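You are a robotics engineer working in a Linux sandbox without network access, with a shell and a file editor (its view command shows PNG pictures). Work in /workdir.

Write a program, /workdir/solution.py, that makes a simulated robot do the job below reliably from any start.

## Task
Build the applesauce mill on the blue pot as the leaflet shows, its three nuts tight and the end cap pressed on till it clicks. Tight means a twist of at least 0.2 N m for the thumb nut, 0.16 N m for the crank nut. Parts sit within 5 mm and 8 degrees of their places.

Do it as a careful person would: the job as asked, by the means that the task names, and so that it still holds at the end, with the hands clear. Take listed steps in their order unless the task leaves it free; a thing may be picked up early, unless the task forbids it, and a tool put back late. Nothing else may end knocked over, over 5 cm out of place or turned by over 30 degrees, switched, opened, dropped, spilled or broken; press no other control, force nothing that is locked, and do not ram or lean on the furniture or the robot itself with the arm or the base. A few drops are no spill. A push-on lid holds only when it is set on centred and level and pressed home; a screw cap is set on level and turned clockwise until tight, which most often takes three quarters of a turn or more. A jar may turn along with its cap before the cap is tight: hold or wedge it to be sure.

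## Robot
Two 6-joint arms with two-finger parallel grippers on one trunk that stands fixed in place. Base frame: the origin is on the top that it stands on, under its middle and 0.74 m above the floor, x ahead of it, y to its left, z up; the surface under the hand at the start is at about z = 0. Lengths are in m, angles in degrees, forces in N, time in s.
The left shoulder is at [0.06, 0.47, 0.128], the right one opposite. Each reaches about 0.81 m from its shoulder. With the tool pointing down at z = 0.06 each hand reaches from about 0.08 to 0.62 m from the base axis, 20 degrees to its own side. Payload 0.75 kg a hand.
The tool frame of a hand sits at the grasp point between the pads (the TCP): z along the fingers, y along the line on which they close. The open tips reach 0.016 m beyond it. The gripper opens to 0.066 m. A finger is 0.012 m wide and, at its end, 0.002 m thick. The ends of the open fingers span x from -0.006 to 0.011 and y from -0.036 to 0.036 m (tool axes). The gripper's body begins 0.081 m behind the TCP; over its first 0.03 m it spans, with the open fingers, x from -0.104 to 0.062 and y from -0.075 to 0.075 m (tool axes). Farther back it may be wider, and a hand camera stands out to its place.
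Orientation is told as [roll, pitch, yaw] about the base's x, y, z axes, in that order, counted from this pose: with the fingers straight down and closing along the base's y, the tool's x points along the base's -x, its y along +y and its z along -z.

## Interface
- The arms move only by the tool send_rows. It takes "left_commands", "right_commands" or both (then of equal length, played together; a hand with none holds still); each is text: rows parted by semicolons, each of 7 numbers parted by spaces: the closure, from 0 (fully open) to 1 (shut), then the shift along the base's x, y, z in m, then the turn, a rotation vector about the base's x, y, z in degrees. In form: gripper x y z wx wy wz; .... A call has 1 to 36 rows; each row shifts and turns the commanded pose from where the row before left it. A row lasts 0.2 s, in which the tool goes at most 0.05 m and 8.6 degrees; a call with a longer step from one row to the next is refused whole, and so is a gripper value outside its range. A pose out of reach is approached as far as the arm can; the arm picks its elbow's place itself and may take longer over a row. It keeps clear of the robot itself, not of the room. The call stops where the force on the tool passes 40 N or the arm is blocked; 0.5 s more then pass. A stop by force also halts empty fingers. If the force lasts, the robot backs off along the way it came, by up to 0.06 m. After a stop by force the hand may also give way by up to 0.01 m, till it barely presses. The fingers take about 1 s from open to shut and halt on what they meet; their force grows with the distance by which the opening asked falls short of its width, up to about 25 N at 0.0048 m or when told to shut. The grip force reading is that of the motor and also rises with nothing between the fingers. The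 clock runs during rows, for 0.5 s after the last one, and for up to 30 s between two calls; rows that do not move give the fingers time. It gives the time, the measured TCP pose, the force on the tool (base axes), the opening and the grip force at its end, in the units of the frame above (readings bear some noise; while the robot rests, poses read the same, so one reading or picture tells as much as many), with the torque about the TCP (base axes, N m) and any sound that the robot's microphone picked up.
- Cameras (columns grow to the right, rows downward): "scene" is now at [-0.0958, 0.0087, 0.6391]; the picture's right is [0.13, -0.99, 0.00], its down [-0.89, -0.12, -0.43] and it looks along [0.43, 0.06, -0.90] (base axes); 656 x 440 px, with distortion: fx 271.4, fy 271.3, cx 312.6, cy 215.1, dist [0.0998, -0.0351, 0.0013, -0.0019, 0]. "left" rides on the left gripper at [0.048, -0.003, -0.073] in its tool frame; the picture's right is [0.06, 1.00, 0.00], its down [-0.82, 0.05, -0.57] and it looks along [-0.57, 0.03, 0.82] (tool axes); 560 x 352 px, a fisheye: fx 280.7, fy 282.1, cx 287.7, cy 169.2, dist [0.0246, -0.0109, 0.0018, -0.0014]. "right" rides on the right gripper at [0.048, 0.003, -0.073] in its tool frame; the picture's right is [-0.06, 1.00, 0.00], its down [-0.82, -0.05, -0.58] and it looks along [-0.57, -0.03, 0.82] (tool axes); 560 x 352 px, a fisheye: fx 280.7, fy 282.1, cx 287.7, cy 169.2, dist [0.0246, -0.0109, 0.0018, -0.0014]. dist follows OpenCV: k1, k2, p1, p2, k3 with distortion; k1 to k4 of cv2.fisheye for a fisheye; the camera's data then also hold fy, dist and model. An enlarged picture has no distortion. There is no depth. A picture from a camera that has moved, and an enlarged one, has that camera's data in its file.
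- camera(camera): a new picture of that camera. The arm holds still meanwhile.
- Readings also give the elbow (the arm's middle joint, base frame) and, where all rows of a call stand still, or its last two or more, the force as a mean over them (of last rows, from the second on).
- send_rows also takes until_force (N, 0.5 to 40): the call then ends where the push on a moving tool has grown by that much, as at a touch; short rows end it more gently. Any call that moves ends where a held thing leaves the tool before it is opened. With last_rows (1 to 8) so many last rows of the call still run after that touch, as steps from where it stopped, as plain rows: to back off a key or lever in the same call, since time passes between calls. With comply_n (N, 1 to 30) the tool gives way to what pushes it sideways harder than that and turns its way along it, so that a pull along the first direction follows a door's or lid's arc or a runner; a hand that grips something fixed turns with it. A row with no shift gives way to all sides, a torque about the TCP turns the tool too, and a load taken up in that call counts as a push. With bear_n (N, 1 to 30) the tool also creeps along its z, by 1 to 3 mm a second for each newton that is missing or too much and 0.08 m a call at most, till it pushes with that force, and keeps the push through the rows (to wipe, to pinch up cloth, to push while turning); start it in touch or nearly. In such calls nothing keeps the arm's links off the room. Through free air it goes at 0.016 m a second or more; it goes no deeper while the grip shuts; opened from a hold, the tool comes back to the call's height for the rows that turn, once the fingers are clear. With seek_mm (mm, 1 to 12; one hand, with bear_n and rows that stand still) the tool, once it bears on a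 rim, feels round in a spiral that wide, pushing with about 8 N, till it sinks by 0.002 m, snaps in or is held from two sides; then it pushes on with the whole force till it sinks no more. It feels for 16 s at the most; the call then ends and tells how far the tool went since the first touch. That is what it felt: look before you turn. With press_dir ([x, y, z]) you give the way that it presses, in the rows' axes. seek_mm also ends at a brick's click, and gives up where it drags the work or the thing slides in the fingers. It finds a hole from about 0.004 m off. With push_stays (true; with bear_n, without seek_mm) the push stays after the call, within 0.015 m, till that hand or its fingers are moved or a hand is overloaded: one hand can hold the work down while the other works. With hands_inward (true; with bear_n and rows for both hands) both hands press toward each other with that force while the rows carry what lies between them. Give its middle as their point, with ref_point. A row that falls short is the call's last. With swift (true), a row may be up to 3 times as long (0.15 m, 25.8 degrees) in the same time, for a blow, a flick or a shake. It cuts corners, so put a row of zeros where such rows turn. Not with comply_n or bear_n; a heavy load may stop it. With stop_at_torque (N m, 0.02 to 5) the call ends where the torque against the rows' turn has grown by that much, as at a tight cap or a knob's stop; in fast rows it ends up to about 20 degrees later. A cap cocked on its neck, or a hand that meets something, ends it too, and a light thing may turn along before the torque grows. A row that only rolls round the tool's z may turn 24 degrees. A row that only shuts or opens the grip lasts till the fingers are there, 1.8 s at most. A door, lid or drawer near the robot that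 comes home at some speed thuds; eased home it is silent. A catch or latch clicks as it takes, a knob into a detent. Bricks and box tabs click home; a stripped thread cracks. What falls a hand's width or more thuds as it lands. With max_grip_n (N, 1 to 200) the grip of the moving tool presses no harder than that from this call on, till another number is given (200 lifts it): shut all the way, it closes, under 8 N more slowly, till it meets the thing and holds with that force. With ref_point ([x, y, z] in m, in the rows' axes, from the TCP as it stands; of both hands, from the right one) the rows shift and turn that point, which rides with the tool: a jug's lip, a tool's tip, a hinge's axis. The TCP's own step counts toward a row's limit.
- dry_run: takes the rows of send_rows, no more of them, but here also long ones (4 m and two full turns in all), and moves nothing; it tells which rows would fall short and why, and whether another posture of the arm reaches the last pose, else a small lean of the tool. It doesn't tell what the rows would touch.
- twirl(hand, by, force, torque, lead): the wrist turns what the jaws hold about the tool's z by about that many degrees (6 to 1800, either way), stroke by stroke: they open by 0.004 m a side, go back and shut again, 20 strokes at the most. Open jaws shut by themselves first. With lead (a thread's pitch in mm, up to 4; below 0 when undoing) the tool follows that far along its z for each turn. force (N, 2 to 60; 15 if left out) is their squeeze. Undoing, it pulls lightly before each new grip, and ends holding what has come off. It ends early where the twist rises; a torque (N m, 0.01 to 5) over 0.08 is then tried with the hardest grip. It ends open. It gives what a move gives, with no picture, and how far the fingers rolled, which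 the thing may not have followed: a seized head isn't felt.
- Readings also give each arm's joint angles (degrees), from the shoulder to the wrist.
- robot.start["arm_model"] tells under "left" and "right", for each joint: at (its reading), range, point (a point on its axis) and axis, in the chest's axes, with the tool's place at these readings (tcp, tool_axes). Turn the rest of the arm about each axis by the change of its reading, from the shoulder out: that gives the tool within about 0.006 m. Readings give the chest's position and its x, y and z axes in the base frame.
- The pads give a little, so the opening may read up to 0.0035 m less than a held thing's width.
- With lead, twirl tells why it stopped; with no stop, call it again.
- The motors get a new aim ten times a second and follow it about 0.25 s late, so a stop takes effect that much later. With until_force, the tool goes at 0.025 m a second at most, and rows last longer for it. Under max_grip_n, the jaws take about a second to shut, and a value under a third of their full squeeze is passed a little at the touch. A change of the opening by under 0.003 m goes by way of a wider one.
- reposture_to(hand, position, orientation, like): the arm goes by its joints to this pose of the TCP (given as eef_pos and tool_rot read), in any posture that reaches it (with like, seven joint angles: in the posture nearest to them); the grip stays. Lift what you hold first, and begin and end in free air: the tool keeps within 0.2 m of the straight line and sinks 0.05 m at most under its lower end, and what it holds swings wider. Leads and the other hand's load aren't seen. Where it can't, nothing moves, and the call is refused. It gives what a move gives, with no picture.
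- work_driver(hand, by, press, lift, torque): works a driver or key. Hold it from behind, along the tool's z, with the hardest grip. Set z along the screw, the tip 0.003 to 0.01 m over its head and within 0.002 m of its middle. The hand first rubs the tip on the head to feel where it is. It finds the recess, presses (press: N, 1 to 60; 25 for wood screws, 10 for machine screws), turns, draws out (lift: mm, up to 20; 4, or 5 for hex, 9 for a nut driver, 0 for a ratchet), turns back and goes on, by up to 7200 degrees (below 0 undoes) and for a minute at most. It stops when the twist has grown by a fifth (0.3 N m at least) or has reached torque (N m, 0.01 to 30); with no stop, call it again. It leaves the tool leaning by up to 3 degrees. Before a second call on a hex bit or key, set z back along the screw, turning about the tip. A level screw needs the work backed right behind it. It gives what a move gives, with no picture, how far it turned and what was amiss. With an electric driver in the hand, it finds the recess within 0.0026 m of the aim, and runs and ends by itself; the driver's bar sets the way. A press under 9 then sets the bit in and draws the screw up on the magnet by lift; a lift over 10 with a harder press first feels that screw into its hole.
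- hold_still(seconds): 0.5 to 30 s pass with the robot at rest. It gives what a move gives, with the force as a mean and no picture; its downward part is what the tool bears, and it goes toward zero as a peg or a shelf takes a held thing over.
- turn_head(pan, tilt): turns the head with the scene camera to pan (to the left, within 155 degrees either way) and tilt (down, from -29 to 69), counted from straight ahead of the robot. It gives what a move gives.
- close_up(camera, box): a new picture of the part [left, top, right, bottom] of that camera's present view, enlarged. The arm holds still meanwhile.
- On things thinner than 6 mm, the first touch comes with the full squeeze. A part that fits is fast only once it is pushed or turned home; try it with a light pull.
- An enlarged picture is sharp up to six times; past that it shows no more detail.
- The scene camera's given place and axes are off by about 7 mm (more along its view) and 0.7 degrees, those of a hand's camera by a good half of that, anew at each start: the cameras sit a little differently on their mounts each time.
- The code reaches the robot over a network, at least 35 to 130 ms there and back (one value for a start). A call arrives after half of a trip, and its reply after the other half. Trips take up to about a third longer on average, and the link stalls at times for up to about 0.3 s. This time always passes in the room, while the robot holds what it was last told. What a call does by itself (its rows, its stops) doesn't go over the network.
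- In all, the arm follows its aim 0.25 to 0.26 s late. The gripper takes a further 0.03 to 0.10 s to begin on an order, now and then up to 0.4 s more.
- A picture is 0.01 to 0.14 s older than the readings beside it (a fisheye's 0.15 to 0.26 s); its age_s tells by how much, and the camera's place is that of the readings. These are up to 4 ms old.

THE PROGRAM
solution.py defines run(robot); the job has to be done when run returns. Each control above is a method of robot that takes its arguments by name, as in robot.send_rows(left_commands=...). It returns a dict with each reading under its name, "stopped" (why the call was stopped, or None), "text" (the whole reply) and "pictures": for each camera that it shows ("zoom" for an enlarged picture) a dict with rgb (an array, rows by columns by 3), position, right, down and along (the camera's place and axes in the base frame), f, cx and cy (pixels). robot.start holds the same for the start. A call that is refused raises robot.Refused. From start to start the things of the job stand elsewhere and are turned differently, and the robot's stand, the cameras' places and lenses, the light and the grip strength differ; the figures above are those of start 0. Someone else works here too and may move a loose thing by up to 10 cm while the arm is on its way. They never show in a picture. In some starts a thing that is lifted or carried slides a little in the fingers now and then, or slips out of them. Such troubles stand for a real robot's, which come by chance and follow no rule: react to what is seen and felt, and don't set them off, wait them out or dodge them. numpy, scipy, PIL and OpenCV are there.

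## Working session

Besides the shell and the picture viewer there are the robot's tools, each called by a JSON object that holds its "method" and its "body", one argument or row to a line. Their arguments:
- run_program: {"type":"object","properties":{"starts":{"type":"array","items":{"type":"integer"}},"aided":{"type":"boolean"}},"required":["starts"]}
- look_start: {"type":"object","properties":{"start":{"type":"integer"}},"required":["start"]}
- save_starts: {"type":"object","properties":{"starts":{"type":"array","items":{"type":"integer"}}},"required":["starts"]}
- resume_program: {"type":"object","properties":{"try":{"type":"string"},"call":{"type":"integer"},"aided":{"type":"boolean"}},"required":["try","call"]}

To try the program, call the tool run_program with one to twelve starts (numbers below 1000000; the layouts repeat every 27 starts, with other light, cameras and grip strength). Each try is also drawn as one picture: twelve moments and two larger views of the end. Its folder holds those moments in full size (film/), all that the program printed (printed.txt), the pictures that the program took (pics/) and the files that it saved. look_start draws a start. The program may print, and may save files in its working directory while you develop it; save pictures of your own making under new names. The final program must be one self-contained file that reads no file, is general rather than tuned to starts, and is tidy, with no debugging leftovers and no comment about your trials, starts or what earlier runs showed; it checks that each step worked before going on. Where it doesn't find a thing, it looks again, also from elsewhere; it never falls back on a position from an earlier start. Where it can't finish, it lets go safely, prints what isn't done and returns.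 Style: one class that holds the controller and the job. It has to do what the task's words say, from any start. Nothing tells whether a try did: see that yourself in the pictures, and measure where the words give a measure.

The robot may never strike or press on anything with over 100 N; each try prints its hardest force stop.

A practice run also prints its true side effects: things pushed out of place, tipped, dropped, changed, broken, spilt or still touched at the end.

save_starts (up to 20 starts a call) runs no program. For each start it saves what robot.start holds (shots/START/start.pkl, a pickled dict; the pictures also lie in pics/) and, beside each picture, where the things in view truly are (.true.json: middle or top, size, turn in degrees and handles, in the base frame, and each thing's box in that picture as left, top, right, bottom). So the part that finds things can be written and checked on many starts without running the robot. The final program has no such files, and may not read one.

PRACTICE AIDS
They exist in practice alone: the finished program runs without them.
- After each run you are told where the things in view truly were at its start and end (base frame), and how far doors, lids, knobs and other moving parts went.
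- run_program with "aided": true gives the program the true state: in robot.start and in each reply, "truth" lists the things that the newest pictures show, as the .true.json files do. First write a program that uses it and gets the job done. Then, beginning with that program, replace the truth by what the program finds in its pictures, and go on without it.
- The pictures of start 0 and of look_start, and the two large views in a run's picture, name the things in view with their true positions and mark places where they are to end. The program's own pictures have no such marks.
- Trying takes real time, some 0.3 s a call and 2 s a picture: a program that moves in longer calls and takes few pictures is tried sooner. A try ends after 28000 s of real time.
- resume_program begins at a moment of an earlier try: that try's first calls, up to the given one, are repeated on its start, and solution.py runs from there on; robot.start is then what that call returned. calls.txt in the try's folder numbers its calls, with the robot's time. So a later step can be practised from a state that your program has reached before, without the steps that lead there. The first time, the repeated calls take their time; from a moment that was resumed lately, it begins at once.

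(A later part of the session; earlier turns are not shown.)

```bash
cd /workdir && cat src/00_head.py
```

```text
"""Builds the applesauce mill on the blue pot, step by step as its leaflet shows.

Every part has a small solid model. The models' outlines are fitted to the edges in the pictures, and one Kalman filter
joins these fits into the poses of the parts, of the cameras and of the hands, whose joint errors it learns on the way.
Models are given in mm, everything else in m; angles are in degrees unless a name says otherwise.
"""
import itertools

import cv2
import numpy as np
from numpy.linalg import inv, norm
from scipy.spatial import ConvexHull
from scipy.spatial.transform import Rotation

MM = 0.001


def pose(turn=(0, 0, 0), at=(0, 0, 0)):
    """A rigid transform from a rotation vector and a position."""
    result = np.eye(4)
    result[:3, :3] = cv2.Rodrigues(np.radians(np.asarray(turn, float)))[0]
    result[:3, 3] = at
    return result


def shift(x=0.0, y=0.0, z=0.0):
    return pose(at=(x, y, z))


def spin(angle):
    return pose((0, 0, angle))


def twist(x):
    """The transform for a small step of three lengths and three angles in radians."""
    return pose(np.degrees(x[3:]), x[:3])


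def untwist(T):
    return np.r_[T[:3, 3], Rotation.from_matrix(T[:3, :3]).as_rotvec()]


def step_between(a, b):
    """The shift and the turn, both in the base's axes, that lead from pose a to pose b."""
    return np.r_[b[:3, 3] - a[:3, 3], Rotation.from_matrix(b[:3, :3] @ a[:3, :3].T).as_rotvec(degrees=True)]


def stepped(T, step):
    result = pose(step[3:]) @ T
    result[:3, 3] = T[:3, 3] + step[:3]
    return result


def adjoint(T):
    R = T[:3, :3]
    return np.block([[R, np.cross(np.eye(3), T[:3, 3]) @ R], [np.zeros((3, 3)), R]])


def moved(T, points):
    return np.asarray(points) @ T[:3, :3].T + T[:3, 3]


def unit(v):
    return v / (norm(v, axis=-1, keepdims=True) + 1e-12)


def bearing(v):
    return np.degrees(np.arctan2(v[1], v[0]))


def lean(T):
    return np.degrees(np.arccos(np.clip(T[2, 2], -1, 1)))


def wrapped(angle, period=360):
    return (angle + period / 2) % period - period / 2


def spread(mm, degrees):
    """The covariance of a pose from its standard deviations, each one number or three."""
    return np.diag(np.r_[np.ones(3) * mm * MM, np.radians(np.ones(3) * degrees)] ** 2)


def lathe(*profile, x=0):
    """A turned solid from its (radius, height) corners, listed anticlockwise."""
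    return 'lathe', np.array(profile, float) * MM, np.array([x * MM, 0, 0])


def wire(points):
    """Edges without a body."""
    return 'wire', np.array(points, float) * MM, None


def hull(points):
    """A convex body without edges."""
    points = np.array(points, float) * MM
    return 'hull', points, np.unique(ConvexHull(points).equations.round(7), axis=0)


def block(x0, x1, y, z0, z1):
    return hull(list(itertools.product((x0, x1), (-y, y), (z0, z1))))


def ring(radius, z, x=0):
    a = np.linspace(0, 2 * np.pi, 33)
    return wire(np.c_[x + radius * np.cos(a), radius * np.sin(a), z + 0 * a])


def oblong(x0, x1, y, z):
    return wire([(x0, -y, z), (x1, -y, z), (x1, y, z), (x0, y, z), (x0, -y, z)])


def box(x0, x1, y, z0, z1):
    posts = [wire([(x, side, z0), (x, side, z1)]) for x in (x0, x1) for side in (-y, y)]
    return [block(x0, x1, y, z0, z1), oblong(x0, x1, y, z0), oblong(x0, x1, y, z1), *posts]


def pot_handle(s):
    legs = [wire([(s * 78, y, 64), (s * 93, y, 64)]) for y in (-26.9, -19.1, 19.1, 26.9)]
    bow = [wire([(s * x, -16, 64), (s * x, 16, 64)]) for x in (96.2, 104)]
    return [*legs, *bow, block(s * 78, s * 104, 26, 60, 64)]


def bowl_lug(s):
    stud = lathe((0, 80), (3, 80), (3, 100.4), (0, 101), x=s * 90)
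    edge = wire([(s * 78, -16, 80), (s * 104, -16, 80), (s * 104, 16, 80), (s * 78, 16, 80)])
    return [block(s * 77, s * 104, 16, 77, 80), edge, stud]


def paddle_blade(s):
    a = np.radians(np.r_[0, np.linspace(0, 90, 13), 90])
    r = np.r_[14.3, [45.2] * 13, 14.3]
    edge = np.c_[s * r * np.cos(a), s * r * np.sin(a), 2.9 + 16.8 * a / a[-1]]
    slices = [np.vstack([edge[i:i + 4], edge[[i, i + 3]] * (0.3, 0.3, 1)]) for i in (1, 4, 7, 10)]
    return [wire(edge), *[hull(np.vstack([p - (0, 0, 0.8), p - (0, 0, 2.5)])) for p in slices]]


def finger(s, opening):
    def placed(points):
        return [(x, s * (opening / MM / 2 + y), z) for x, y, z in points]

    edge = [(16.6, 20, -25), (8.6, 1.6, 16), (8.6, -0.1, 16), (-1.4, -0.1, 16), (-20, 5.1, -35)]
    tip = edge + [(-1.4, 1.6, 16), (-17, 20, -25), (18.5, 5.1, -35)]
    root = [(x, y, z) for x in (-21, 20) for y, z in ((5, -35), (21, -25), (33, -38), (33, -81), (8, -81))]
    return [wire(placed(edge)), hull(placed(tip)), hull(placed(root))]


class MillBuilder:
    """The controller and the job."""

    SHAPES = {
        'pot': [lathe((0, 0), (71, 0), (77, 6), (77, 79.3), (73.5, 79.3), (73.5, 10), (69, 5.3), (0, 5.3)),
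                *pot_handle(1), *pot_handle(-1)],
        'collar': [lathe((53.7, 0), (72, 0), (72, 8), (82.3, 8), (82.3, 17.4), (53.7, 17.4))],
        'bowl': [lathe((41, 0), (52.5, 0), (52.5, 11), (59, 11), (59, 13), (52, 16), (79, 78.5), (79, 80), (74.7, 80),
                       (48.9, 12.6), (48.9, 4.5), (41, 4.5)), *bowl_lug(1), *bowl_lug(-1)],
        'sieve': [lathe((0, 0), (47.5, 0), (47.5, 2.4), (9.9, 2.4), (9.9, 21.7), (6.1, 21.7), (4.4, 19.6), (4.4, 4),
                        (0, 4))],
        'holder': box(-28, 28, 28, 0, 20),
        'spindle': [lathe((0, 0), (2.5, 0), (4, 1.5), (4, 15), (0, 15)), *box(-5.5, 5.5, 5.5, 15, 35.8),
                    lathe((0, 36), (5, 36), (5, 89.3), (0, 89.3)), *box(-3.4, 3.4, 3.4, 89.3, 97.3),
                    lathe((0, 97.3), (3, 97.3), (3, 109), (0, 109.3))],
        'paddle': [lathe((5, 0), (14.3, 0), (14.3, 40), (5, 39.9)), oblong(-6, 6, 6, 40.01), *paddle_blade(1),
                   *paddle_blade(-1)],
        'spring': [lathe((7.4, 0), (9, 0), (9, 23), (7.4, 23))],
        'washer': [lathe((5.7, 0), (13, 0), (13, 6.5), (12.5, 7), (6.4, 7), (5.7, 6))],
        'bar': [*box(-104, 104, 16, 0, 10), ring(3.6, 10, 90.1), ring(3.6, 10, -90.1), ring(8.3, 10)],
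        'first thumb nut': [lathe((3.3, 0), (12.4, 0), (12.15, 14), (3.3, 14))],
        'second thumb nut': [lathe((3.3, 0), (12.4, 0), (12.15, 14), (3.3, 14))],
        'bush': [lathe((5.3, 0), (7.7, 0), (7.7, 9.6), (13, 9.6), (13, 17.5), (12.5, 18), (6.1, 18), (5.3, 17.2))],
        'crank': [lathe((0, 0), (11, 0), (11, 9.3), (0, 9.3)), oblong(-3.7, 3.7, 3.7, 9.31), block(8, 53, 7.8, 0, 8.8),
                  *[wire([(8, y, z), (52, y, z)]) for y in (-7.8, 7.8) for z in (0, 8.8)],
                  lathe((0, 0), (11, 0), (11, 8.7), (4, 8.7), (4, 47.8), (2, 50), (0, 50), x=60.2)],
        'crank nut': [lathe((3.2, 0), (13.2, 0), (13.1, 15), (3.2, 15))],
        'grip': [lathe((4.6, 0), (11.3, 0), (11.3, 8.8), (13.5, 19.8), (13.5, 28), (11, 31), (5.4, 31), (4.6, 30.3))],
        'cap': [lathe((0, 0), (8.8, 0), (9, 13.2), (5, 15.4), (0, 16)), ring(9.05, 7.7)],
    }
    # The gripper's rail, its camera, its motor and the housing on its far side.
    GRIPPER = [block(-32, 32, 77, -111, -81), block(42, 66, 13, -94, -74), block(-28, 28, 28, -215, -111),
               block(-104, -28, 24, -140, -88)]
    HANDS = ('left', 'right')
    UPPER_ARM, FOREARM, WRIST = 0.30594, 0.3, 0.1997
    JOINT_RANGE = np.array([(-165, 165), (-45, 76), (14, 160), (-110, 110), (15, 123), (-168, 168)])
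    WIDEST = 0.066
```

```bash
cd /workdir && cat src/10_filter.py src/20_vision.py
```

```text
    # ---- Kinematics. A posture is six angles: swivel, shoulder, elbow, forearm roll, wrist bend and tool roll. ----

    def links(self, hand, posture):
        """The frames at the shoulder, the elbow, the wrist and the tool."""
        swivel, shoulder, elbow, roll, bend, tool_roll = posture
        frames = [pose((0, 0, swivel), self.shoulder[hand]) @ pose((0, shoulder, 0))]
        frames.append(frames[0] @ pose((0, elbow, 0), (0, 0, self.UPPER_ARM)))
        frames.append(frames[1] @ pose((0, 0, roll), (0, 0, self.FOREARM)) @ pose((0, bend, 0)))
        frames.append(frames[2] @ pose((0, 0, tool_roll), (0, 0, self.WRIST)))
        return frames

    def posture(self, hand, tool):
        """The elbow-up posture for a tool pose; out of reach, its elbow is straight."""
        a, b = self.UPPER_ARM, self.FOREARM
        wrist = tool[:3, 3] - self.WRIST * tool[:3, 2] - self.shoulder[hand]
        elbow = np.arccos(np.clip((wrist @ wrist - a * a - b * b) / (2 * a * b), -1, 1))
        shoulder = np.arccos(wrist[2] / norm(wrist)) - np.arctan2(b * np.sin(elbow), a + b * np.cos(elbow))
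        shoulder, elbow = np.degrees([shoulder, elbow])
        rest = inv(spin(bearing(wrist)) @ pose((0, shoulder + elbow, 0))) @ tool
        return np.array([bearing(wrist), shoulder, elbow, bearing(rest[:2, 2]), lean(rest),
                         bearing(rest[2, :2] * (-1, 1))])

    def joint_room(self, posture):
        """How far each joint is from the nearer end of its range."""
        return np.minimum(posture - self.JOINT_RANGE[:, 0], self.JOINT_RANGE[:, 1] - posture)

    def true_tool(self, hand, read, errors):
        """The tool's pose for a read one, given six joint offsets and three sags in radians."""
        posture = self.posture(hand, read)
        sag = np.sin(np.radians(np.cumsum(posture[[1, 2, 4]]))) * errors[6:]
        return self.links(hand, posture + np.degrees(errors[:6] + [0, sag[0], sag[1], 0, sag[2], 0]))[3]

    def as_read(self, hand, tool):
        """What the robot would read with the hand truly at this pose."""
        goal, read = tool @ inv(self.local[hand]), tool
        for _ in range(4):
            read = self.links(hand, self.posture(hand, read))[3]
            read = read @ inv(self.true_tool(hand, read, self.errors[hand + ' arm'])) @ goal
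        return read

    # ---- The filter: a tree of frames, each with an uncertain pose in its parent. None is the base frame. ----

    def add_frame(self, name, parent, local, covariance):
        """Adds a frame, or forgets all that was known of it."""
        if name not in self.slot:
            self.slot[name] = slice(len(self.cov), len(self.cov) + len(covariance))
            self.cov = np.pad(self.cov, (0, len(covariance)))
        slot = self.slot[name]
        self.parent[name], self.local[name] = parent, local
        self.cov[slot, :] = self.cov[:, slot] = 0
        self.cov[slot, slot] = covariance

    def chain(self, name):
        return [name] + self.chain(self.parent[name]) if name else []

    def where(self, name, within=None):
        result = np.eye(4)
        for frame in self.chain(name):
            result = self.local[frame] @ result
        return inv(self.where(within)) @ result if within else result

    def sensitivity(self, name, within):
        """How a frame's pose within another one changes with the state, in its own axes."""
        result, here = np.zeros((6, len(self.cov))), inv(self.where(name))
        for sign, start in ((1, name), (-1, within)):
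            for frame in self.chain(start):
                effect = sign * adjoint(here @ self.where(frame))
                if frame in self.errors:
                    hand, back = frame.split()[0], inv(self.local[frame])
                    nudged = [self.true_tool(hand, self.read[hand], self.errors[frame] + e) for e in 1e-5 * np.eye(9)]
                    effect = effect @ np.array([untwist(back @ T) / 1e-5 for T in nudged]).T
                result[:, self.slot[frame]] += effect
        return result

    def doubt(self, name, within):
        J = self.sensitivity(name, within)
        return J @ self.cov @ J.T + spread(0.02, 0.02)

    def learn(self, name, within, information, pull):
        """Takes in a measurement of one frame within another, given in information form."""
        J = self.sensitivity(name, within)
        gain = self.cov @ J.T @ inv(np.eye(6) + information @ J @ self.cov @ J.T)
        change = gain @ pull
        self.cov = self.cov - gain @ information @ J @ self.cov
        self.cov = (self.cov + self.cov.T) / 2
        for frame in self.local:
            if frame in self.errors:
                hand = frame.split()[0]
                self.errors[frame] = self.errors[frame] + change[self.slot[frame]]
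                self.local[frame] = self.true_tool(hand, self.read[hand], self.errors[frame])
            else:
                self.local[frame] = self.local[frame] @ twist(change[self.slot[frame]])

    def assume(self, name, within, expected, covariance):
        information = inv(covariance)
        self.learn(name, within, information, information @ untwist(inv(self.where(name, within)) @ expected))

    def loosen(self, name, covariance, pivot=np.eye(4)):
        """Allows for an unknown motion about a pivot, which is given in the frame itself."""
        self.cov[self.slot[name], self.slot[name]] += adjoint(pivot) @ covariance @ adjoint(pivot).T

    def attach(self, name, parent):
        """From now on the frame moves with another parent."""
        change = np.eye(len(self.cov))
        change[self.slot[name]] = self.sensitivity(name, parent)
        self.local[name], self.parent[name] = self.where(name, parent), parent
        self.cov = change @ self.cov @ change.T

    def track(self, hand, read):
        """Follows a new reading. The hand's small error beyond the joint model fades as the arm moves on."""
        step = step_between(self.read[hand], read)
        kept = np.exp(-(norm(step[:3]) + 0.003 * norm(step[3:]) + 0.002) / 0.2)
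        slot = self.slot[hand]
        self.cov[slot, :] *= kept
        self.cov[:, slot] *= kept
        self.cov[slot, slot] += (1 - kept ** 2) * spread(0.8, 0.2)
        self.local[hand] = twist(kept * untwist(self.local[hand]))
        self.read[hand] = read
        self.local[hand + ' arm'] = self.true_tool(hand, read, self.errors[hand + ' arm'])

    # ---- Models as a camera sees them ----

    def shape(self, name):
        if name in self.HANDS:
            return [*finger(1, self.opening[name]), *finger(-1, self.opening[name]), *self.GRIPPER]
        return self.SHAPES[name]

    def things(self):
        return [name for name in self.SHAPES if name in self.local]

    @staticmethod
    def outline(shape, eye, gap):
        """Points on the creases and silhouettes, their tangents, and the same points just off the surface."""
        pieces = []

        def line(a, b, lift):
            count = int(norm(b - a) / gap + 0.7)
            points = a + (np.arange(count)[:, None] + 0.5) / max(count, 1) * (b - a)
            pieces.append((points, np.tile(unit(b - a), (count, 1)), points + lift))

        for kind, corners, centre in shape:
            if kind == 'wire':
                along = np.r_[0, np.cumsum(norm(np.diff(corners, axis=0), axis=1))]
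                at = np.arange(gap / 2, along[-1], gap)
                points = np.array([np.interp(at, along, column) for column in corners.T]).T
                pieces.append((points, unit(np.diff(corners, axis=0))[np.searchsorted(along, at) - 1], points))
            elif kind == 'lathe':
                sides = np.roll(corners, -1, 0) - corners
                outward = unit(sides)[:, ::-1] * (1, -1)
                view = eye - centre
                for i, (r, z) in enumerate(corners):
                    if r > 0 and outward[i] @ outward[i - 1] < 0.92:
                        a = np.linspace(0, 2 * np.pi, int(np.clip(2 * np.pi * r / gap, 8, 240)), endpoint=False)
                        radial = np.c_[np.cos(a), np.sin(a), 0 * a]
                        points, lift = centre + r * radial + (0, 0, z), 0.15 * MM * unit(outward[i] + outward[i - 1])
                        pieces.append((points, np.cross((0, 0, 1), radial), points + lift[0] * radial + (0, 0, lift[1])))
                    if outward[i, 0] > 0.3:
                        facing = (r + outward[i, 1] / outward[i, 0] * (z - view[2])) / (norm(view[:2]) + 1e-9)
                        if abs(facing) < 0.95:
                            for a in np.arctan2(view[1], view[0]) + np.arccos(facing) * np.array([1, -1]):
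                                plane = np.array([(np.cos(a), np.sin(a), 0), (0, 0, 1)])
                                start = centre + corners[i] @ plane
                                line(start, start + sides[i] @ plane, 0.15 * MM * outward[i] @ plane)
        return [np.vstack(column) for column in zip(*pieces)]

    @staticmethod
    def hidden(shape, points, eye, margin=-0.15 * MM):
        """Which points the shape hides from the eye."""
        result, ray = np.zeros(len(points), bool), eye - points
        with np.errstate(all='ignore'):
            for kind, corners, extra in shape:
                if kind == 'hull':
                    slope = ray @ extra[:, :3].T
                    t = (margin - points @ extra[:, :3].T - extra[:, 3]) / slope
                    result |= np.where(slope < 0, t, 0).max(1, initial=0) < np.where(slope >= 0, t, 1).min(1, initial=1)
                elif kind == 'lathe':
                    p, (r, z), (dr, dz) = points - extra, corners.T, (np.roll(corners, -1, 0) - corners).T
                    dz = np.where(abs(dz) < 1e-6, 1e-6, dz)
                    u, v = r + (p[:, 2:] - z) * dr / dz, ray[:, 2:] * dr / dz
                    a = (ray * ray)[:, :2].sum(1, keepdims=True) - v * v
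                    b = (ray * p)[:, :2].sum(1, keepdims=True) - u * v
                    root = np.sqrt(b * b - a * ((p * p)[:, :2].sum(1, keepdims=True) - u * u))
                    for t in ((root - b) / a, -(root + b) / a):
                        share = (p[:, 2:] + t * ray[:, 2:] - z) / dz
                        result |= ((t > 0) & (t < 1) & (share >= 0) & (share <= 1)).any(1)
        return result

    def in_sight(self, points, camera, but=()):
        """Which points of the base frame no known thing and no hand hides from the camera."""
        result = np.ones(len(points), bool)
        for name in (*self.HANDS, *self.things()):
            if name not in but:
                shape = self.shape(name)[:6] if camera == name + ' camera' else self.shape(name)
                margin = 0.7 * MM if name in self.HANDS else -0.15 * MM
                eye = self.where(camera, name)[:3, 3]
                result[result] = ~self.hidden(shape, moved(inv(self.where(name)), points[result]), eye, margin)
        return result

    # ---- Pictures ----

    @staticmethod
    def given_pose(picture):
        result = pose(at=picture['position'])
        axes = np.array([picture['right'], picture['down'], picture['along']]).T
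        result[:3, :3] = Rotation.from_matrix(axes).as_matrix()
        return result

    @staticmethod
    def project(picture, points):
        """The pixels of points in the camera's frame."""
        flat = points[:, :2] / np.maximum(points[:, 2:], 0.01)
        r2 = (flat * flat).sum(1, keepdims=True) + 1e-18
        if picture.get('model') == 'fisheye':
            angle = np.arctan(np.sqrt(r2))
            flat = flat * angle / np.sqrt(r2) * np.polyval([*picture['dist'][::-1], 1], angle ** 2)
        elif picture.get('model') == 'radial':
            flat = flat * np.polyval([*picture['dist'][1::-1], 1], np.minimum(r2, 2))
        return flat * (picture['f'], picture.get('fy', picture['f'])) + (picture['cx'], picture['cy'])

    @staticmethod
    def inside(picture, pixels):
        return ((pixels > 3) & (pixels < np.array(picture['rgb'].shape[1::-1]) - 4)).all(-1)

    def take(self, camera, points=None):
        """A new picture, enlarged to the given points of the base frame; None if they are out of view."""
        lens, word = self.lens[camera], camera.split()[0]
        if points is None:
            picture = self.robot.camera(camera=word)['pictures'][word]
        else:
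            size = np.array(lens['rgb'].shape[1::-1])
            pixels = self.project(lens, moved(inv(self.where(camera)), points))
            low, high = np.clip(pixels.min(0), 0, size), np.clip(pixels.max(0), 0, size)
            if (high - low).min() < 2:
                return None
            half = np.maximum((high - low) / 2, 32)
            middle = np.clip((low + high) / 2, half, size - half)
            frame = [int(round(v)) for v in (*(middle - half), *(middle + half))]
            picture = self.robot.close_up(camera=word, box=frame)['pictures']['zoom']
        if word in self.HANDS:
            self.track(word, self.given_pose(picture) @ inv(self.given_mount[word]))
        return dict(picture, camera=camera, smooth=cv2.GaussianBlur(picture['rgb'].astype(np.float32), (0, 0), 0.8))

    @staticmethod
    def edge_field(smooth):
        """The strength of thinned edges, from 0 to 1, and the cosine and sine of twice their normal's angle."""
        level = cv2.blur(smooth, (5, 5)) + 25
        gx, gy = (cv2.Sobel(smooth, -1, i, 1 - i, scale=1 / 8) / level for i in (1, 0))
        cos, sin = (cv2.GaussianBlur(g.mean(2), (0, 0), 0.7) for g in (gx * gx - gy * gy, 2 * gx * gy))
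        power = np.hypot(cos, sin) + 1e-12
        return power / (power + 0.015 ** 2) * (power / cv2.dilate(power, np.ones((3, 3)))) ** 2, cos / power, sin / power

    def edge_maps(self, picture, slack):
        """For each of 12 directions, how well an edge within some pixels of slack supports an outline point."""
        if 'edges' not in picture:
            strength, cos, sin = self.edge_field(picture['smooth'])
            picture['edges'] = [(strength * np.clip(cos * np.cos(a) + sin * np.sin(a), 0, 1) ** 3).astype(np.float32)
                                for a in np.arange(12) * np.pi / 6]
        if slack not in picture:
            disc = cv2.getStructuringElement(cv2.MORPH_ELLIPSE, (2 * slack + 1,) * 2)
            maps = np.array([cv2.GaussianBlur(cv2.dilate(e, disc), (0, 0), 0.6 * slack + 0.6) for e in picture['edges']])
            picture[slack] = maps - 0.5 * maps.mean(0)
        return picture[slack]

    def nearest_edges(self, picture, pixels, normals, reach):
        """For each outline point, the distance along its normal to the likeliest edge, and that edge's strength."""
        at, across = np.arange(-reach - 1, reach + 1.1, 0.5), normals[:, ::-1] * (1, -1)
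        lines = [((pixels + o * across)[:, None] + at[:, None] * normals[:, None]).astype(np.float32)
                 for o in (-1.5, 0, 1.5)]
        colour = np.mean([cv2.remap(picture['smooth'], line, None, cv2.INTER_CUBIC, borderMode=cv2.BORDER_REPLICATE)
                          for line in lines], 0)
        slope = colour[:, 2:] - colour[:, :-2]
        steep = norm(slope, axis=2)
        before, here, after = steep[:, :-2], steep[:, 1:-1], steep[:, 2:]
        contrast = norm(slope / (colour[:, 1:-1] + 25), axis=2)[:, 1:-1]
        peak = (here >= before) & (here > after) & (contrast > 0.01)
        offset = (at[2:-2] + 0.25 * (before - after) / np.minimum(before - 2 * here + after, -1e-9)) * peak
        strength = contrast ** 2 / (contrast ** 2 + 0.035 ** 2) * peak
        best = np.arange(len(pixels)), (strength * contrast ** 0.3 * np.exp(-2 * (at[2:-2] / reach) ** 2)).argmax(1)
        return offset[best], strength[best] * self.inside(picture, pixels)

    def traced(self, picture, T, points, tangents):
        """An outline's pixels, their normals, the bins of those, and how the pixels move with the pose."""
        pixels = self.project(picture, moved(T, points))
        normals = unit(self.project(picture, moved(T, points + 1e-4 * tangents)) - pixels)[:, ::-1] * (1, -1)
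        motion = [(self.project(picture, moved(T @ twist(e), points)) - pixels) / 1e-6 for e in 1e-6 * np.eye(6)]
        return pixels, normals, np.round(bearing(normals.T) / 15).astype(int) % 12, np.stack(motion, 2)

    def visible_outline(self, picture, name, T, border=0):
        camera, eye = picture['camera'], inv(T)[:3, 3]
        points, tangents, lifted = self.outline(self.shape(name), eye, 4 * norm(eye) / picture['f'])
        pixels = self.project(picture, moved(T, points))
        keep = ((pixels > 3 - border) & (pixels < np.array(picture['rgb'].shape[1::-1]) - 4 + border)).all(1)
        if name not in self.HANDS:
            keep[keep] = ~self.hidden(self.shape(name), lifted[keep], eye)
        keep[keep] = self.in_sight(moved(self.where(camera) @ T, lifted[keep]), camera, but=[name])
        return points[keep], tangents[keep]

    def coarse_fit(self, picture, outline, T, covariance):
        """Slides the outline over the picture, then lets a shrinking cloud of poses find the best one."""
        points, tangents = (column[::len(column) // 300 + 1] for column in outline)
        pixels, normals, bins, motion = self.traced(picture, T, points, tangents)
        height, width = picture['rgb'].shape[:2]
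        slide, prior = motion.mean(0), inv(covariance)
        range_2d = slide @ covariance @ slide.T + 2 * np.eye(2)
        gain = covariance @ slide.T @ inv(range_2d)
        across = np.einsum('ij,ijk->ik', normals, motion)
        warp = np.sqrt(abs(np.einsum('ij,jk,ik->i', across, covariance - gain @ slide @ covariance, across).mean()))
        reach, slack = int(min(3.5 * np.sqrt(range_2d.max()), 220)), 1 if warp < 3 else 3
        maps, side = self.edge_maps(picture, slack), 2 * reach + 1
        score = np.zeros((side, side), np.float32)
        for (x, y), direction in zip(np.round(pixels).astype(int) - reach, bins):
            x0, y0, x1, y1 = max(x, 0), max(y, 0), min(x + side, width), min(y + side, height)
            if x0 < x1 and y0 < y1:
                score[y0 - y:y1 - y, x0 - x:x1 - x] += maps[direction, y0:y1, x0:x1]
        slides = np.stack(np.meshgrid(*[np.arange(side) - reach] * 2), 2).reshape(-1, 2)
        best = gain @ slides[np.argmax(score.ravel() / len(bins) - 0.004 * (slides @ inv(range_2d) * slides).sum(1))]
        cloud = inv(prior + slide.T @ slide / (1 + warp) ** 2)
        for slack in [slack] * 4 + [1] * 3 + [0] * 4:
            steps = self.random.standard_normal((300, 6)) @ np.linalg.cholesky(cloud + 1e-13 * np.eye(6)).T
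            pixels, _, bins, _ = self.traced(picture, T @ twist(best), points, tangents)
            x, y = np.round(pixels[:, :, None] + motion @ steps.T).astype(int).transpose(1, 2, 0)
            score = self.edge_maps(picture, slack)[bins, y.clip(0, height - 1), x.clip(0, width - 1)].mean(1)
            elite = steps[np.argsort(0.002 * ((best + steps) @ prior * (best + steps)).sum(1) - score)[:30]]
            best, cloud = best + elite.mean(0), 0.3 * cloud + 0.7 * elite.T @ elite / 30
        return best

    def fit(self, picture, name, T, covariance):
        """Fits a model that is expected at pose T in the camera's frame; None if too little of it is in view."""
        outline = self.visible_outline(picture, name, T, border=20)
        if len(outline[0]) < 16:
            return None
        step = self.coarse_fit(picture, outline, T, covariance)
        outline = self.visible_outline(picture, name, T @ twist(step))
        if len(outline[0]) < 16:
            return None
        variance = 0.3 ** 2 + (0.12 * MM * picture['f'] / norm(moved(T, outline[0]), axis=1)) ** 2
        for reach in (3, 3, 2, 2, 2):
            pixels, normals, _, motion = self.traced(picture, T @ twist(step), *outline)
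            offset, strength = self.nearest_edges(picture, pixels, normals, reach)
            across = np.einsum('ij,ijk->ik', normals, motion)
            weight = strength / (1 + (2 * offset / reach) ** 2) ** 2 * min(1, 30 / len(offset)) / variance
            information = across.T @ (weight[:, None] * across)
            pull = across.T @ (weight * offset) + information @ step
            step = np.linalg.solve(information + inv(covariance), pull)
        support = strength * (abs(offset) < 1.3)
        return dict(pose=T @ twist(step), information=information, pull=pull, quality=support.mean(), pixels=pixels,
                    support=support, surprise=np.sqrt(step @ inv(covariance) @ step))

    def measure(self, picture, name):
        """Fits a known thing and, if it is there, learns from that. Tells whether it is, or None if it can't be seen."""
        camera = picture['camera']
        found = self.fit(picture, name, self.where(name, camera), self.doubt(name, camera))
        if found is None:
            return None
        there = found['quality'] > 0.45 and found['surprise'] < 6
        if there:
            self.learn(name, camera, found['information'], found['pull'])
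        return there

    def around(self, name, centre=None, radius=0.012):
        """The corners of a box round a thing, or round a point that is given in its frame."""
        points = moved(self.where(name), self.cloud(name) if centre is None else [centre])
        return np.array(list(itertools.product(*zip(points.min(0) - radius, points.max(0) + radius))))

    def cloud(self, name):
        return self.outline(self.SHAPES[name], np.array([1.0, 0, 0]), 0.008)[0]

    def look(self, camera, names, points=None):
        """Takes one picture and measures these things in it, in turn."""
        picture = self.take(camera, points)
        return {name: picture and self.measure(picture, name) for name in names}
```

```bash
cd /workdir && ls runs runs/004_start1/pics v && cat solution.py && cat base.py && cat start0/pics/*.json | head -120 && cat shots/0/pics/*scene*.true.json | head -80
```

```text
runs:
002_start1
004_start1
005_start3
006_start0
006_start1
006_start2
006_start3
006_start4
006_start5
007_start0
007_start3
007_start4
007_start7
008_start0
008_start3
009_start14
009_start3

runs/004_start1/pics:
000_left.json
000_left.png
000_right.json
000_right.png
000_scene.json
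000_scene.png
001_zoom.json
001_zoom.png
002_zoom.json
002_zoom.png
003_zoom.json
003_zoom.png
004_zoom.json
004_zoom.png
005_zoom.json
005_zoom.png
006_zoom.json
006_zoom.png
007_zoom.json
007_zoom.png
008_zoom.json
008_zoom.png
009_zoom.json
009_zoom.png

v:
a.jpg
a.png
b.jpg
import sys; sys.path.insert(0,'/workdir')
from base import *
def run(robot):
    S={'r':robot.start}; log=[]
    cmd={h:read_pose(robot.start,h) for h in SHOULDER}
    G={h:0 for h in SHOULDER}
    def go(**goal):
        rows={h:rows_of(jpath(h,cmd[h],T),G[h]) for h,T in goal.items()}
        cmd.update(goal)
        n=max(map(len,rows.values()))+7
        for h in rows: rows[h]+=['%g 0 0 0 0 0 0'%G[h]]*(n-len(rows[h]))
        for i in range(0,n,36):
            S['r']=robot.send_rows(**{h+'_commands':';'.join(v[i:i+36]) for h,v in rows.items()})
            if S['r']['stopped']: print('STOP',S['r']['stopped'])
    def rec(tag,pic,cam='scene'): log.append(dict(tag=tag,cam=cam,pic=pic,r={k:v for k,v in S['r'].items() if k!='pictures'},cmd=dict(cmd)))
    go(left=tool([.22,.62,.30],45),right=tool([.22,-.62,.30],-45))
    S['r']=robot.turn_head(pan=4,tilt=57)
    r=robot.camera(camera='scene'); p=r['pictures']['scene']; truth=r['truth']; rec('scene',p)
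    for t in truth:
        c=apply(inv(cam_pose(p)),[t['centre']]); (cx,cy),=project(p,c)
        w=max(45,max(t['size'])/c[0,2]*p['f']*0.85)
        rec(t['name'],robot.close_up(camera='scene', box=[cx-w,cy-w*.67,cx+w,cy+w*.67])['pictures']['zoom'])
    mount={h:inv(read_pose(robot.start,h))@cam_pose(robot.start['pictures'][h]) for h in SHOULDER}
    T={t['name']:t for t in truth}
    for a,b in [('enamel pot','pot collar'),('mill bowl','spindle'),('sieve disc','sweep paddle'),('thrust washer','spring'),('bearing bush','crank'),('thumb nut','wooden grip'),('mill bowl','end cap'),('enamel pot','crank nut'),('sieve disc','bridge bar')]:
        goal={}
        for h,n in (('left',a),('right',b)):
            c=np.array(T[n]['centre']); best=None
            az0=np.degrees(np.arctan2(*(c-SHOULDER[h])[1::-1]))
            for d in (.2,.25,.3,.35):
              for daz in range(-150,151,15):
                for tilt in (25,15,5,-10):
                    X=tool([0,0,0],az0+daz,tilt); C=X@mount[h]
                    X[:3,3]=c-C[:3,:3]@np.array([0,-.3,.95])*d-C[:3,3]
                    q=np.degrees(ik(h,X))
                    if X[2,3]>.135 and X[0,3]<.45 and np.hypot(*X[:2,3])>.2 and d>1.2*max(T[n]['size']) and 20<q[2]<145 and abs(q[0])<80 and abs(q[3])<70 and 20<q[4]<122 and abs(q[5])<160 and q[1]>-30:
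                        cost=d*100-tilt*.5+abs(daz)*.02
                        if best is None or cost<best[0]: best=cost,X
            goal[h]=best[1]
        go(**{h:pose(p=[0,0,.03])@X for h,X in goal.items()}) if False else None
        go(**goal)
        for h,n in (('left',a),('right',b)):
            c=apply(inv(read_pose(S['r'],h)@mount[h]),[T[n]['centre']]); (cx,cy),=project(robot.start['pictures'][h],c)
            w=max(47,max(T[n]['size'])/c[0,2]*280*.5+25)
            rec(n,robot.close_up(camera=h, box=[cx-w,max(0,cy-w),cx+w,cy+w])['pictures']['zoom'],h)
    for g in (0,.6,1):
        G.update(left=g,right=g); go(**cmd)
        for h in SHOULDER: rec('fingers',robot.close_up(camera=h, box=[168,20,408,260])['pictures']['zoom'],h)
    G.update(left=0,right=0)
    go(left=tool([.29,.12,.24],-55),right=tool([.27,-.1,.25],80,60))
    for az in (-90,0):
        go(left=tool([.29,.12,.24],az))
        rec('other',robot.close_up(camera='right', box=[150,0,430,280])['pictures']['zoom'],'right')
        c=apply(inv(cam_pose(p)),[[.29,.12,.3]]); (cx,cy),=project(p,c); w=110
        rec('other',robot.close_up(camera='scene', box=[cx-w,max(0,cy-w*.67),cx+w,cy+w*.67])['pictures']['zoom'])
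    pickle.dump(dict(log=log,truth=truth),open('log.pkl','wb'))
import numpy as np, cv2, pickle, time
from scipy.spatial.transform import Rotation
SHOULDER={'left':np.array([.06,.47,.128]),'right':np.array([.06,-.47,.128])}
L1,L2,L3=0.30594,0.30,0.1997
def rot(v): return cv2.Rodrigues(np.asarray(v,float))[0]
def rotvec(R): return Rotation.from_matrix(R).as_rotvec()
def rx(a): return rot([a,0,0])
def ry(a): return rot([0,a,0])
def rz(a): return rot([0,0,a])
def pose(R=None,p=(0,0,0)):
    T=np.eye(4)
    if R is not None: T[:3,:3]=R
    T[:3,3]=p
    return T
inv=np.linalg.inv
def apply(T,P): return np.asarray(P)@T[:3,:3].T+T[:3,3]
DOWN=np.diag([-1.,1,-1])
def fk(h,q):
    T=pose(rz(q[0])@ry(q[1]),SHOULDER[h])@pose(ry(q[2]),[0,0,L1])@pose(rz(q[3])@ry(q[4])@rz(q[5]),[0,0,L2])
    return T@pose(p=[0,0,L3])
def ik(h,T):
    w=T[:3,3]-L3*T[:3,2]-SHOULDER[h]
    d=np.linalg.norm(w)
    e=np.arccos(np.clip((d*d-L1*L1-L2*L2)/(2*L1*L2),-1,1))
    a=np.arctan2(w[1],w[0])
    s=np.arccos(w[2]/d)-np.arctan2(L2*np.sin(e),L1+L2*np.cos(e))
    M=(rz(a)@ry(s+e)).T@T[:3,:3]
    return np.array([a,s,e,np.arctan2(M[1,2],M[0,2]),np.arccos(np.clip(M[2,2],-1,1)),np.arctan2(M[2,1],-M[2,0])])
def read_pose(r,h):
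    return pose(Rotation.from_euler('xyz',r[h+'_tool_rot'],degrees=True).as_matrix()@DOWN,r[h+'_eef_pos'])
def cam_pose(p):
    U,_,V=np.linalg.svd(np.array([p['right'],p['down'],p['along']]).T)
    return pose(U@V,p['position'])
def tool(p,az,tilt=0,spin=0):
    return pose(rz(np.radians(az))@ry(-np.radians(tilt))@DOWN@rz(np.radians(spin)),p)
def project(pic,Pc):
    x=Pc[:,:2]/Pc[:,2:]
    if 'model' in pic:
        r2=(x*x).sum(1,keepdims=True); k=pic['dist']
        if pic['model']=='fisheye':
            r=np.sqrt(r2)+1e-12; t=np.arctan(r)
            x=x/r*t*(1+k[0]*t**2+k[1]*t**4+k[2]*t**6+k[3]*t**8)
        else:
            xy=x[:,:1]*x[:,1:]
            x=x*(1+k[0]*r2+k[1]*r2**2+k[4]*r2**3)+np.hstack([2*k[2]*xy+k[3]*(r2+2*x[:,:1]**2),k[2]*(r2+2*x[:,1:]**2)+2*k[3]*xy])
    return x*[pic['f'],pic.get('fy',pic['f'])]+[pic['cx'],pic['cy']]
def rows_of(path,g):
    return ['%.3f %.5f %.5f %.5f %.3f %.3f %.3f'%(g,*(B[:3,3]-A[:3,3]),*np.degrees(rotvec(B[:3,:3]@A[:3,:3].T))) for A,B in zip(path,path[1:])]
def jpath(h,A,B):
    qa,qb=ik(h,A),ik(h,B)
    for n in range(1,200):
        P=[fk(h,qa+(qb-qa)*i/n) for i in range(n+1)]
        if all(np.linalg.norm(b[:3,3]-a[:3,3])<.048 and np.linalg.norm(rotvec(b[:3,:3]@a[:3,:3].T))<np.radians(8.4) for a,b in zip(P,P[1:])): return P
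{"position": [0.2616, 0.1696, 0.3654], "right": [-0.0571, 0.9984, 0.0088], "down": [0.8201, 0.042, 0.5706], "along": [0.5693, 0.0399, -0.8212], "f": 280.7, "cx": 287.7, "cy": 169.2, "fy": 282.1, "dist": [0.0246, -0.0109, 0.0018, -0.0014], "model": "fisheye", "age_s": 0.189}{"position": [0.3059, -0.0384, 0.3028], "right": [0.0588, 0.9982, -0.0122], "down": [0.8202, -0.0413, 0.5705], "along": [0.5691, -0.0435, -0.8211], "f": 280.7, "cx": 287.7, "cy": 169.2, "fy": 282.1, "dist": [0.0246, -0.0109, 0.0018, -0.0014], "model": "fisheye", "age_s": 0.187}{"position": [-0.0958, 0.0087, 0.6391], "right": [0.1337, -0.991, 0.0], "down": [-0.8949, -0.1207, -0.4297], "along": [0.4258, 0.0574, -0.903], "f": 271.4, "cx": 312.6, "cy": 215.1, "fy": 271.3, "dist": [0.0998, -0.0351, 0.0013, -0.0019, 0], "model": "radial", "age_s": 0.029}{"time_s": 0.0, "things": [{"name": "enamel pot", "centre": [0.288, 0.088, 0.04], "size": [0.213, 0.154, 0.08], "yaw": -85.0, "tilt": 0, "foot_top_z": [0.0, 0.08], "box": [264, 138, 348, 205]}, {"name": "pot collar", "centre": [0.254, -0.149, 0.009], "size": [0.164, 0.164, 0.018], "yaw": -99.0, "tilt": 0, "foot_top_z": [0.0, 0.018], "box": [363, 171, 430, 230]}, {"name": "mill bowl", "centre": [0.393, 0.345, 0.051], "size": [0.208, 0.156, 0.101], "yaw": -90.0, "tilt": 0, "foot_top_z": [0.0, 0.101], "box": [172, 95, 255, 154]}, {"name": "sieve disc", "centre": [0.119, 0.228, 0.011], "size": [0.095, 0.095, 0.022], "yaw": -102.0, "tilt": 0, "foot_top_z": [0.0, 0.022], "box": [220, 213, 260, 250]}, {"name": "spindle", "centre": [0.499, -0.271, 0.06], "size": [0.011, 0.011, 0.109], "yaw": -70.0, "tilt": 0, "foot_top_z": [0.005, 0.114], "box": [440, 100, 460, 129]}, {"name": "sweep paddle", "centre": [0.22, -0.306, 0.02], "size": [0.09, 0.09, 0.04], "yaw": 174.0, "tilt":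 0, "foot_top_z": [0.0, 0.04], "box": [443, 204, 484, 239]}, {"name": "spring", "centre": [0.376, -0.388, 0.012], "size": [0.018, 0.018, 0.023], "yaw": -32.0, "tilt": 0, "foot_top_z": [0.0, 0.023], "box": [483, 165, 496, 175]}, {"name": "thrust washer", "centre": [0.446, 0.136, 0.004], "size": [0.026, 0.026, 0.007], "yaw": 20.0, "tilt": 0, "foot_top_z": [0.0, 0.007], "box": [294, 127, 303, 137]}, {"name": "bridge bar", "centre": [0.404, -0.179, 0.005], "size": [0.208, 0.032, 0.01], "yaw": -94.0, "tilt": 0, "foot_top_z": [0.0, 0.01], "box": [369, 143, 447, 167]}, {"name": "bearing bush", "centre": [0.259, 0.26, 0.009], "size": [0.026, 0.026, 0.018], "yaw": -37.0, "tilt": 0, "foot_top_z": [0.0, 0.018], "box": [235, 174, 246, 185]}, {"name": "crank", "centre": [0.551, -0.185, 0.025], "size": [0.082, 0.022, 0.05], "yaw": -1.0, "tilt": 0, "foot_top_z": [0.0, 0.05], "box": [405, 94, 416, 127]}, {"name": "wooden grip", "centre": [0.097, -0.111, 0.016], "size": [0.027, 0.026, 0.031], "yaw": -53.0, "tilt": 0, "foot_top_z": [0.0, 0.031], "box": [373, 249, 387, 263]}, {"name": "thumb nut", "centre": [0.272, 0.418, 0.007], "size": [0.026, 0.026, 0.014], "yaw": 120.0, "tilt": 0, "foot_top_z": [0.0, 0.014], "box": [177, 164, 190, 174]}, {"name": "thumb nut", "centre": [0.449, 0.072, 0.007], "size": [0.026, 0.026, 0.014], "yaw": 147.0, "tilt": 0, "foot_top_z": [0.0, 0.014], "box": [315, 127, 324, 137]}, {"name": "crank nut", "centre": [0.444, -0.431, 0.008], "size": [0.028, 0.028, 0.015], "yaw": 45.0, "tilt": 0, "foot_top_z": [0.0, 0.015], "box": [495, 145, 508, 157]}, {"name": "end cap", "centre": [0.339, -0.321, 0.008], "size": [0.018, 0.018, 0.016], "yaw": 94.0, "tilt": 0, "foot_top_z": [0.0, 0.016], "box": [458, 175, 468, 184]}]}
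```

View /workdir/start0/pics/000_scene.png

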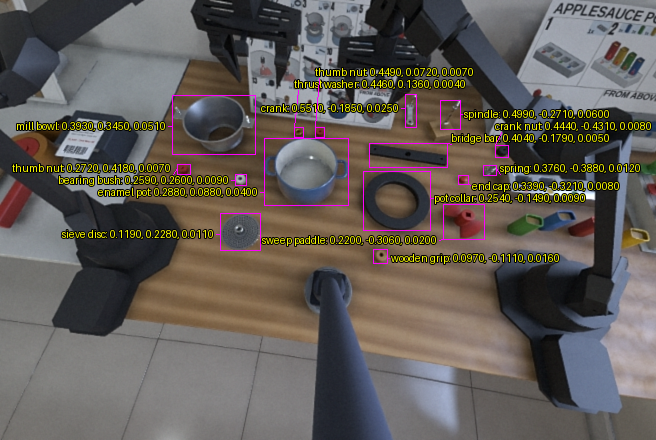

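```bash
cd /workdir && cat mont.py plot.py && python3 -c "
import cv2,glob
for f in sorted(glob.glob('runs/004_start1/pics/*zoom.png')): print(f,cv2.imread(f).shape)
import numpy as np
ims=[cv2.resize(cv2.imread(f),(656,444)) for f in sorted(glob.glob('runs/004_start1/pics/*zoom.png'))]
cv2.imwrite('v/a.jpg',np.vstack([np.hstack(ims[i:i+3]) for i in (0,3,6)]))
"
```

```text
import sys, cv2, numpy as np
def mont(files, cols, out, scale=1.0, labels=None):
    ims=[]
    for i,f in enumerate(files):
        im=cv2.imread(f) if isinstance(f,str) else f.copy()
        im=cv2.resize(im,None,fx=scale,fy=scale,interpolation=cv2.INTER_AREA if scale<1 else cv2.INTER_CUBIC)
        lab=labels[i] if labels else (f if isinstance(f,str) else '')
        cv2.putText(im,lab[-34:],(4,14),0,0.45,(0,0,0),3);cv2.putText(im,lab[-34:],(4,14),0,0.45,(0,255,255),1)
        ims.append(im)
    h=max(i.shape[0] for i in ims);w=max(i.shape[1] for i in ims)
    rows=(len(ims)+cols-1)//cols
    M=np.zeros((rows*h,cols*w,3),np.uint8)
    for k,i in enumerate(ims):
        M[k//cols*h:k//cols*h+i.shape[0],k%cols*w:k%cols*w+i.shape[1]]=i
    cv2.imwrite(out,M)
if __name__=='__main__':
    mont(sys.argv[4:],int(sys.argv[2]),sys.argv[1],float(sys.argv[3]))
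import numpy as np, cv2
COL=[(200,0,0),(0,0,220),(0,150,0),(150,0,150),(0,150,200),(0,0,0)]
def plot(series,title='',w=480,h=240):
    im=np.full((h,w,3),255,np.uint8)
    series=[(np.arange(len(s)),np.asarray(s)) if not isinstance(s,tuple) else s for s in series]
    x0=min(np.min(s[0]) for s in series);x1=max(np.max(s[0]) for s in series);y0=min(np.min(s[1]) for s in series);y1=max(np.max(s[1]) for s in series)+1e-9
    for (x,y),c in zip(series,COL):
        P=np.c_[(np.asarray(x)-x0)/(x1-x0)*(w-50)+45,(y1-np.asarray(y))/(y1-y0)*(h-30)+20].astype(np.int32)
        cv2.polylines(im,[P],False,c,1,cv2.LINE_AA)
        for p in P: cv2.circle(im,tuple(map(int,p)),1,c,-1)
    cv2.putText(im,title,(150,12),0,.45,(0,0,0));cv2.putText(im,'%.2f'%y1,(0,24),0,.4,(0,0,0));cv2.putText(im,'%.2f'%y0,(0,h-8),0,.4,(0,0,0))
    return im
def grid(ims,cols,out):
    while len(ims)%cols: ims.append(np.zeros_like(ims[0]))
    cv2.imwrite(out,np.vstack([np.hstack(ims[i:i+cols]) for i in range(0,len(ims),cols)]))
runs/004_start1/pics/001_zoom.png (444, 656, 3)
runs/004_start1/pics/002_zoom.png (444, 656, 3)
runs/004_start1/pics/003_zoom.png (444, 656, 3)
runs/004_start1/pics/004_zoom.png (444, 656, 3)
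runs/004_start1/pics/005_zoom.png (444, 656, 3)
runs/004_start1/pics/006_zoom.png (444, 656, 3)
runs/004_start1/pics/007_zoom.png (444, 656, 3)
runs/004_start1/pics/008_zoom.png (444, 656, 3)
runs/004_start1/pics/009_zoom.png (444, 656, 3)
```

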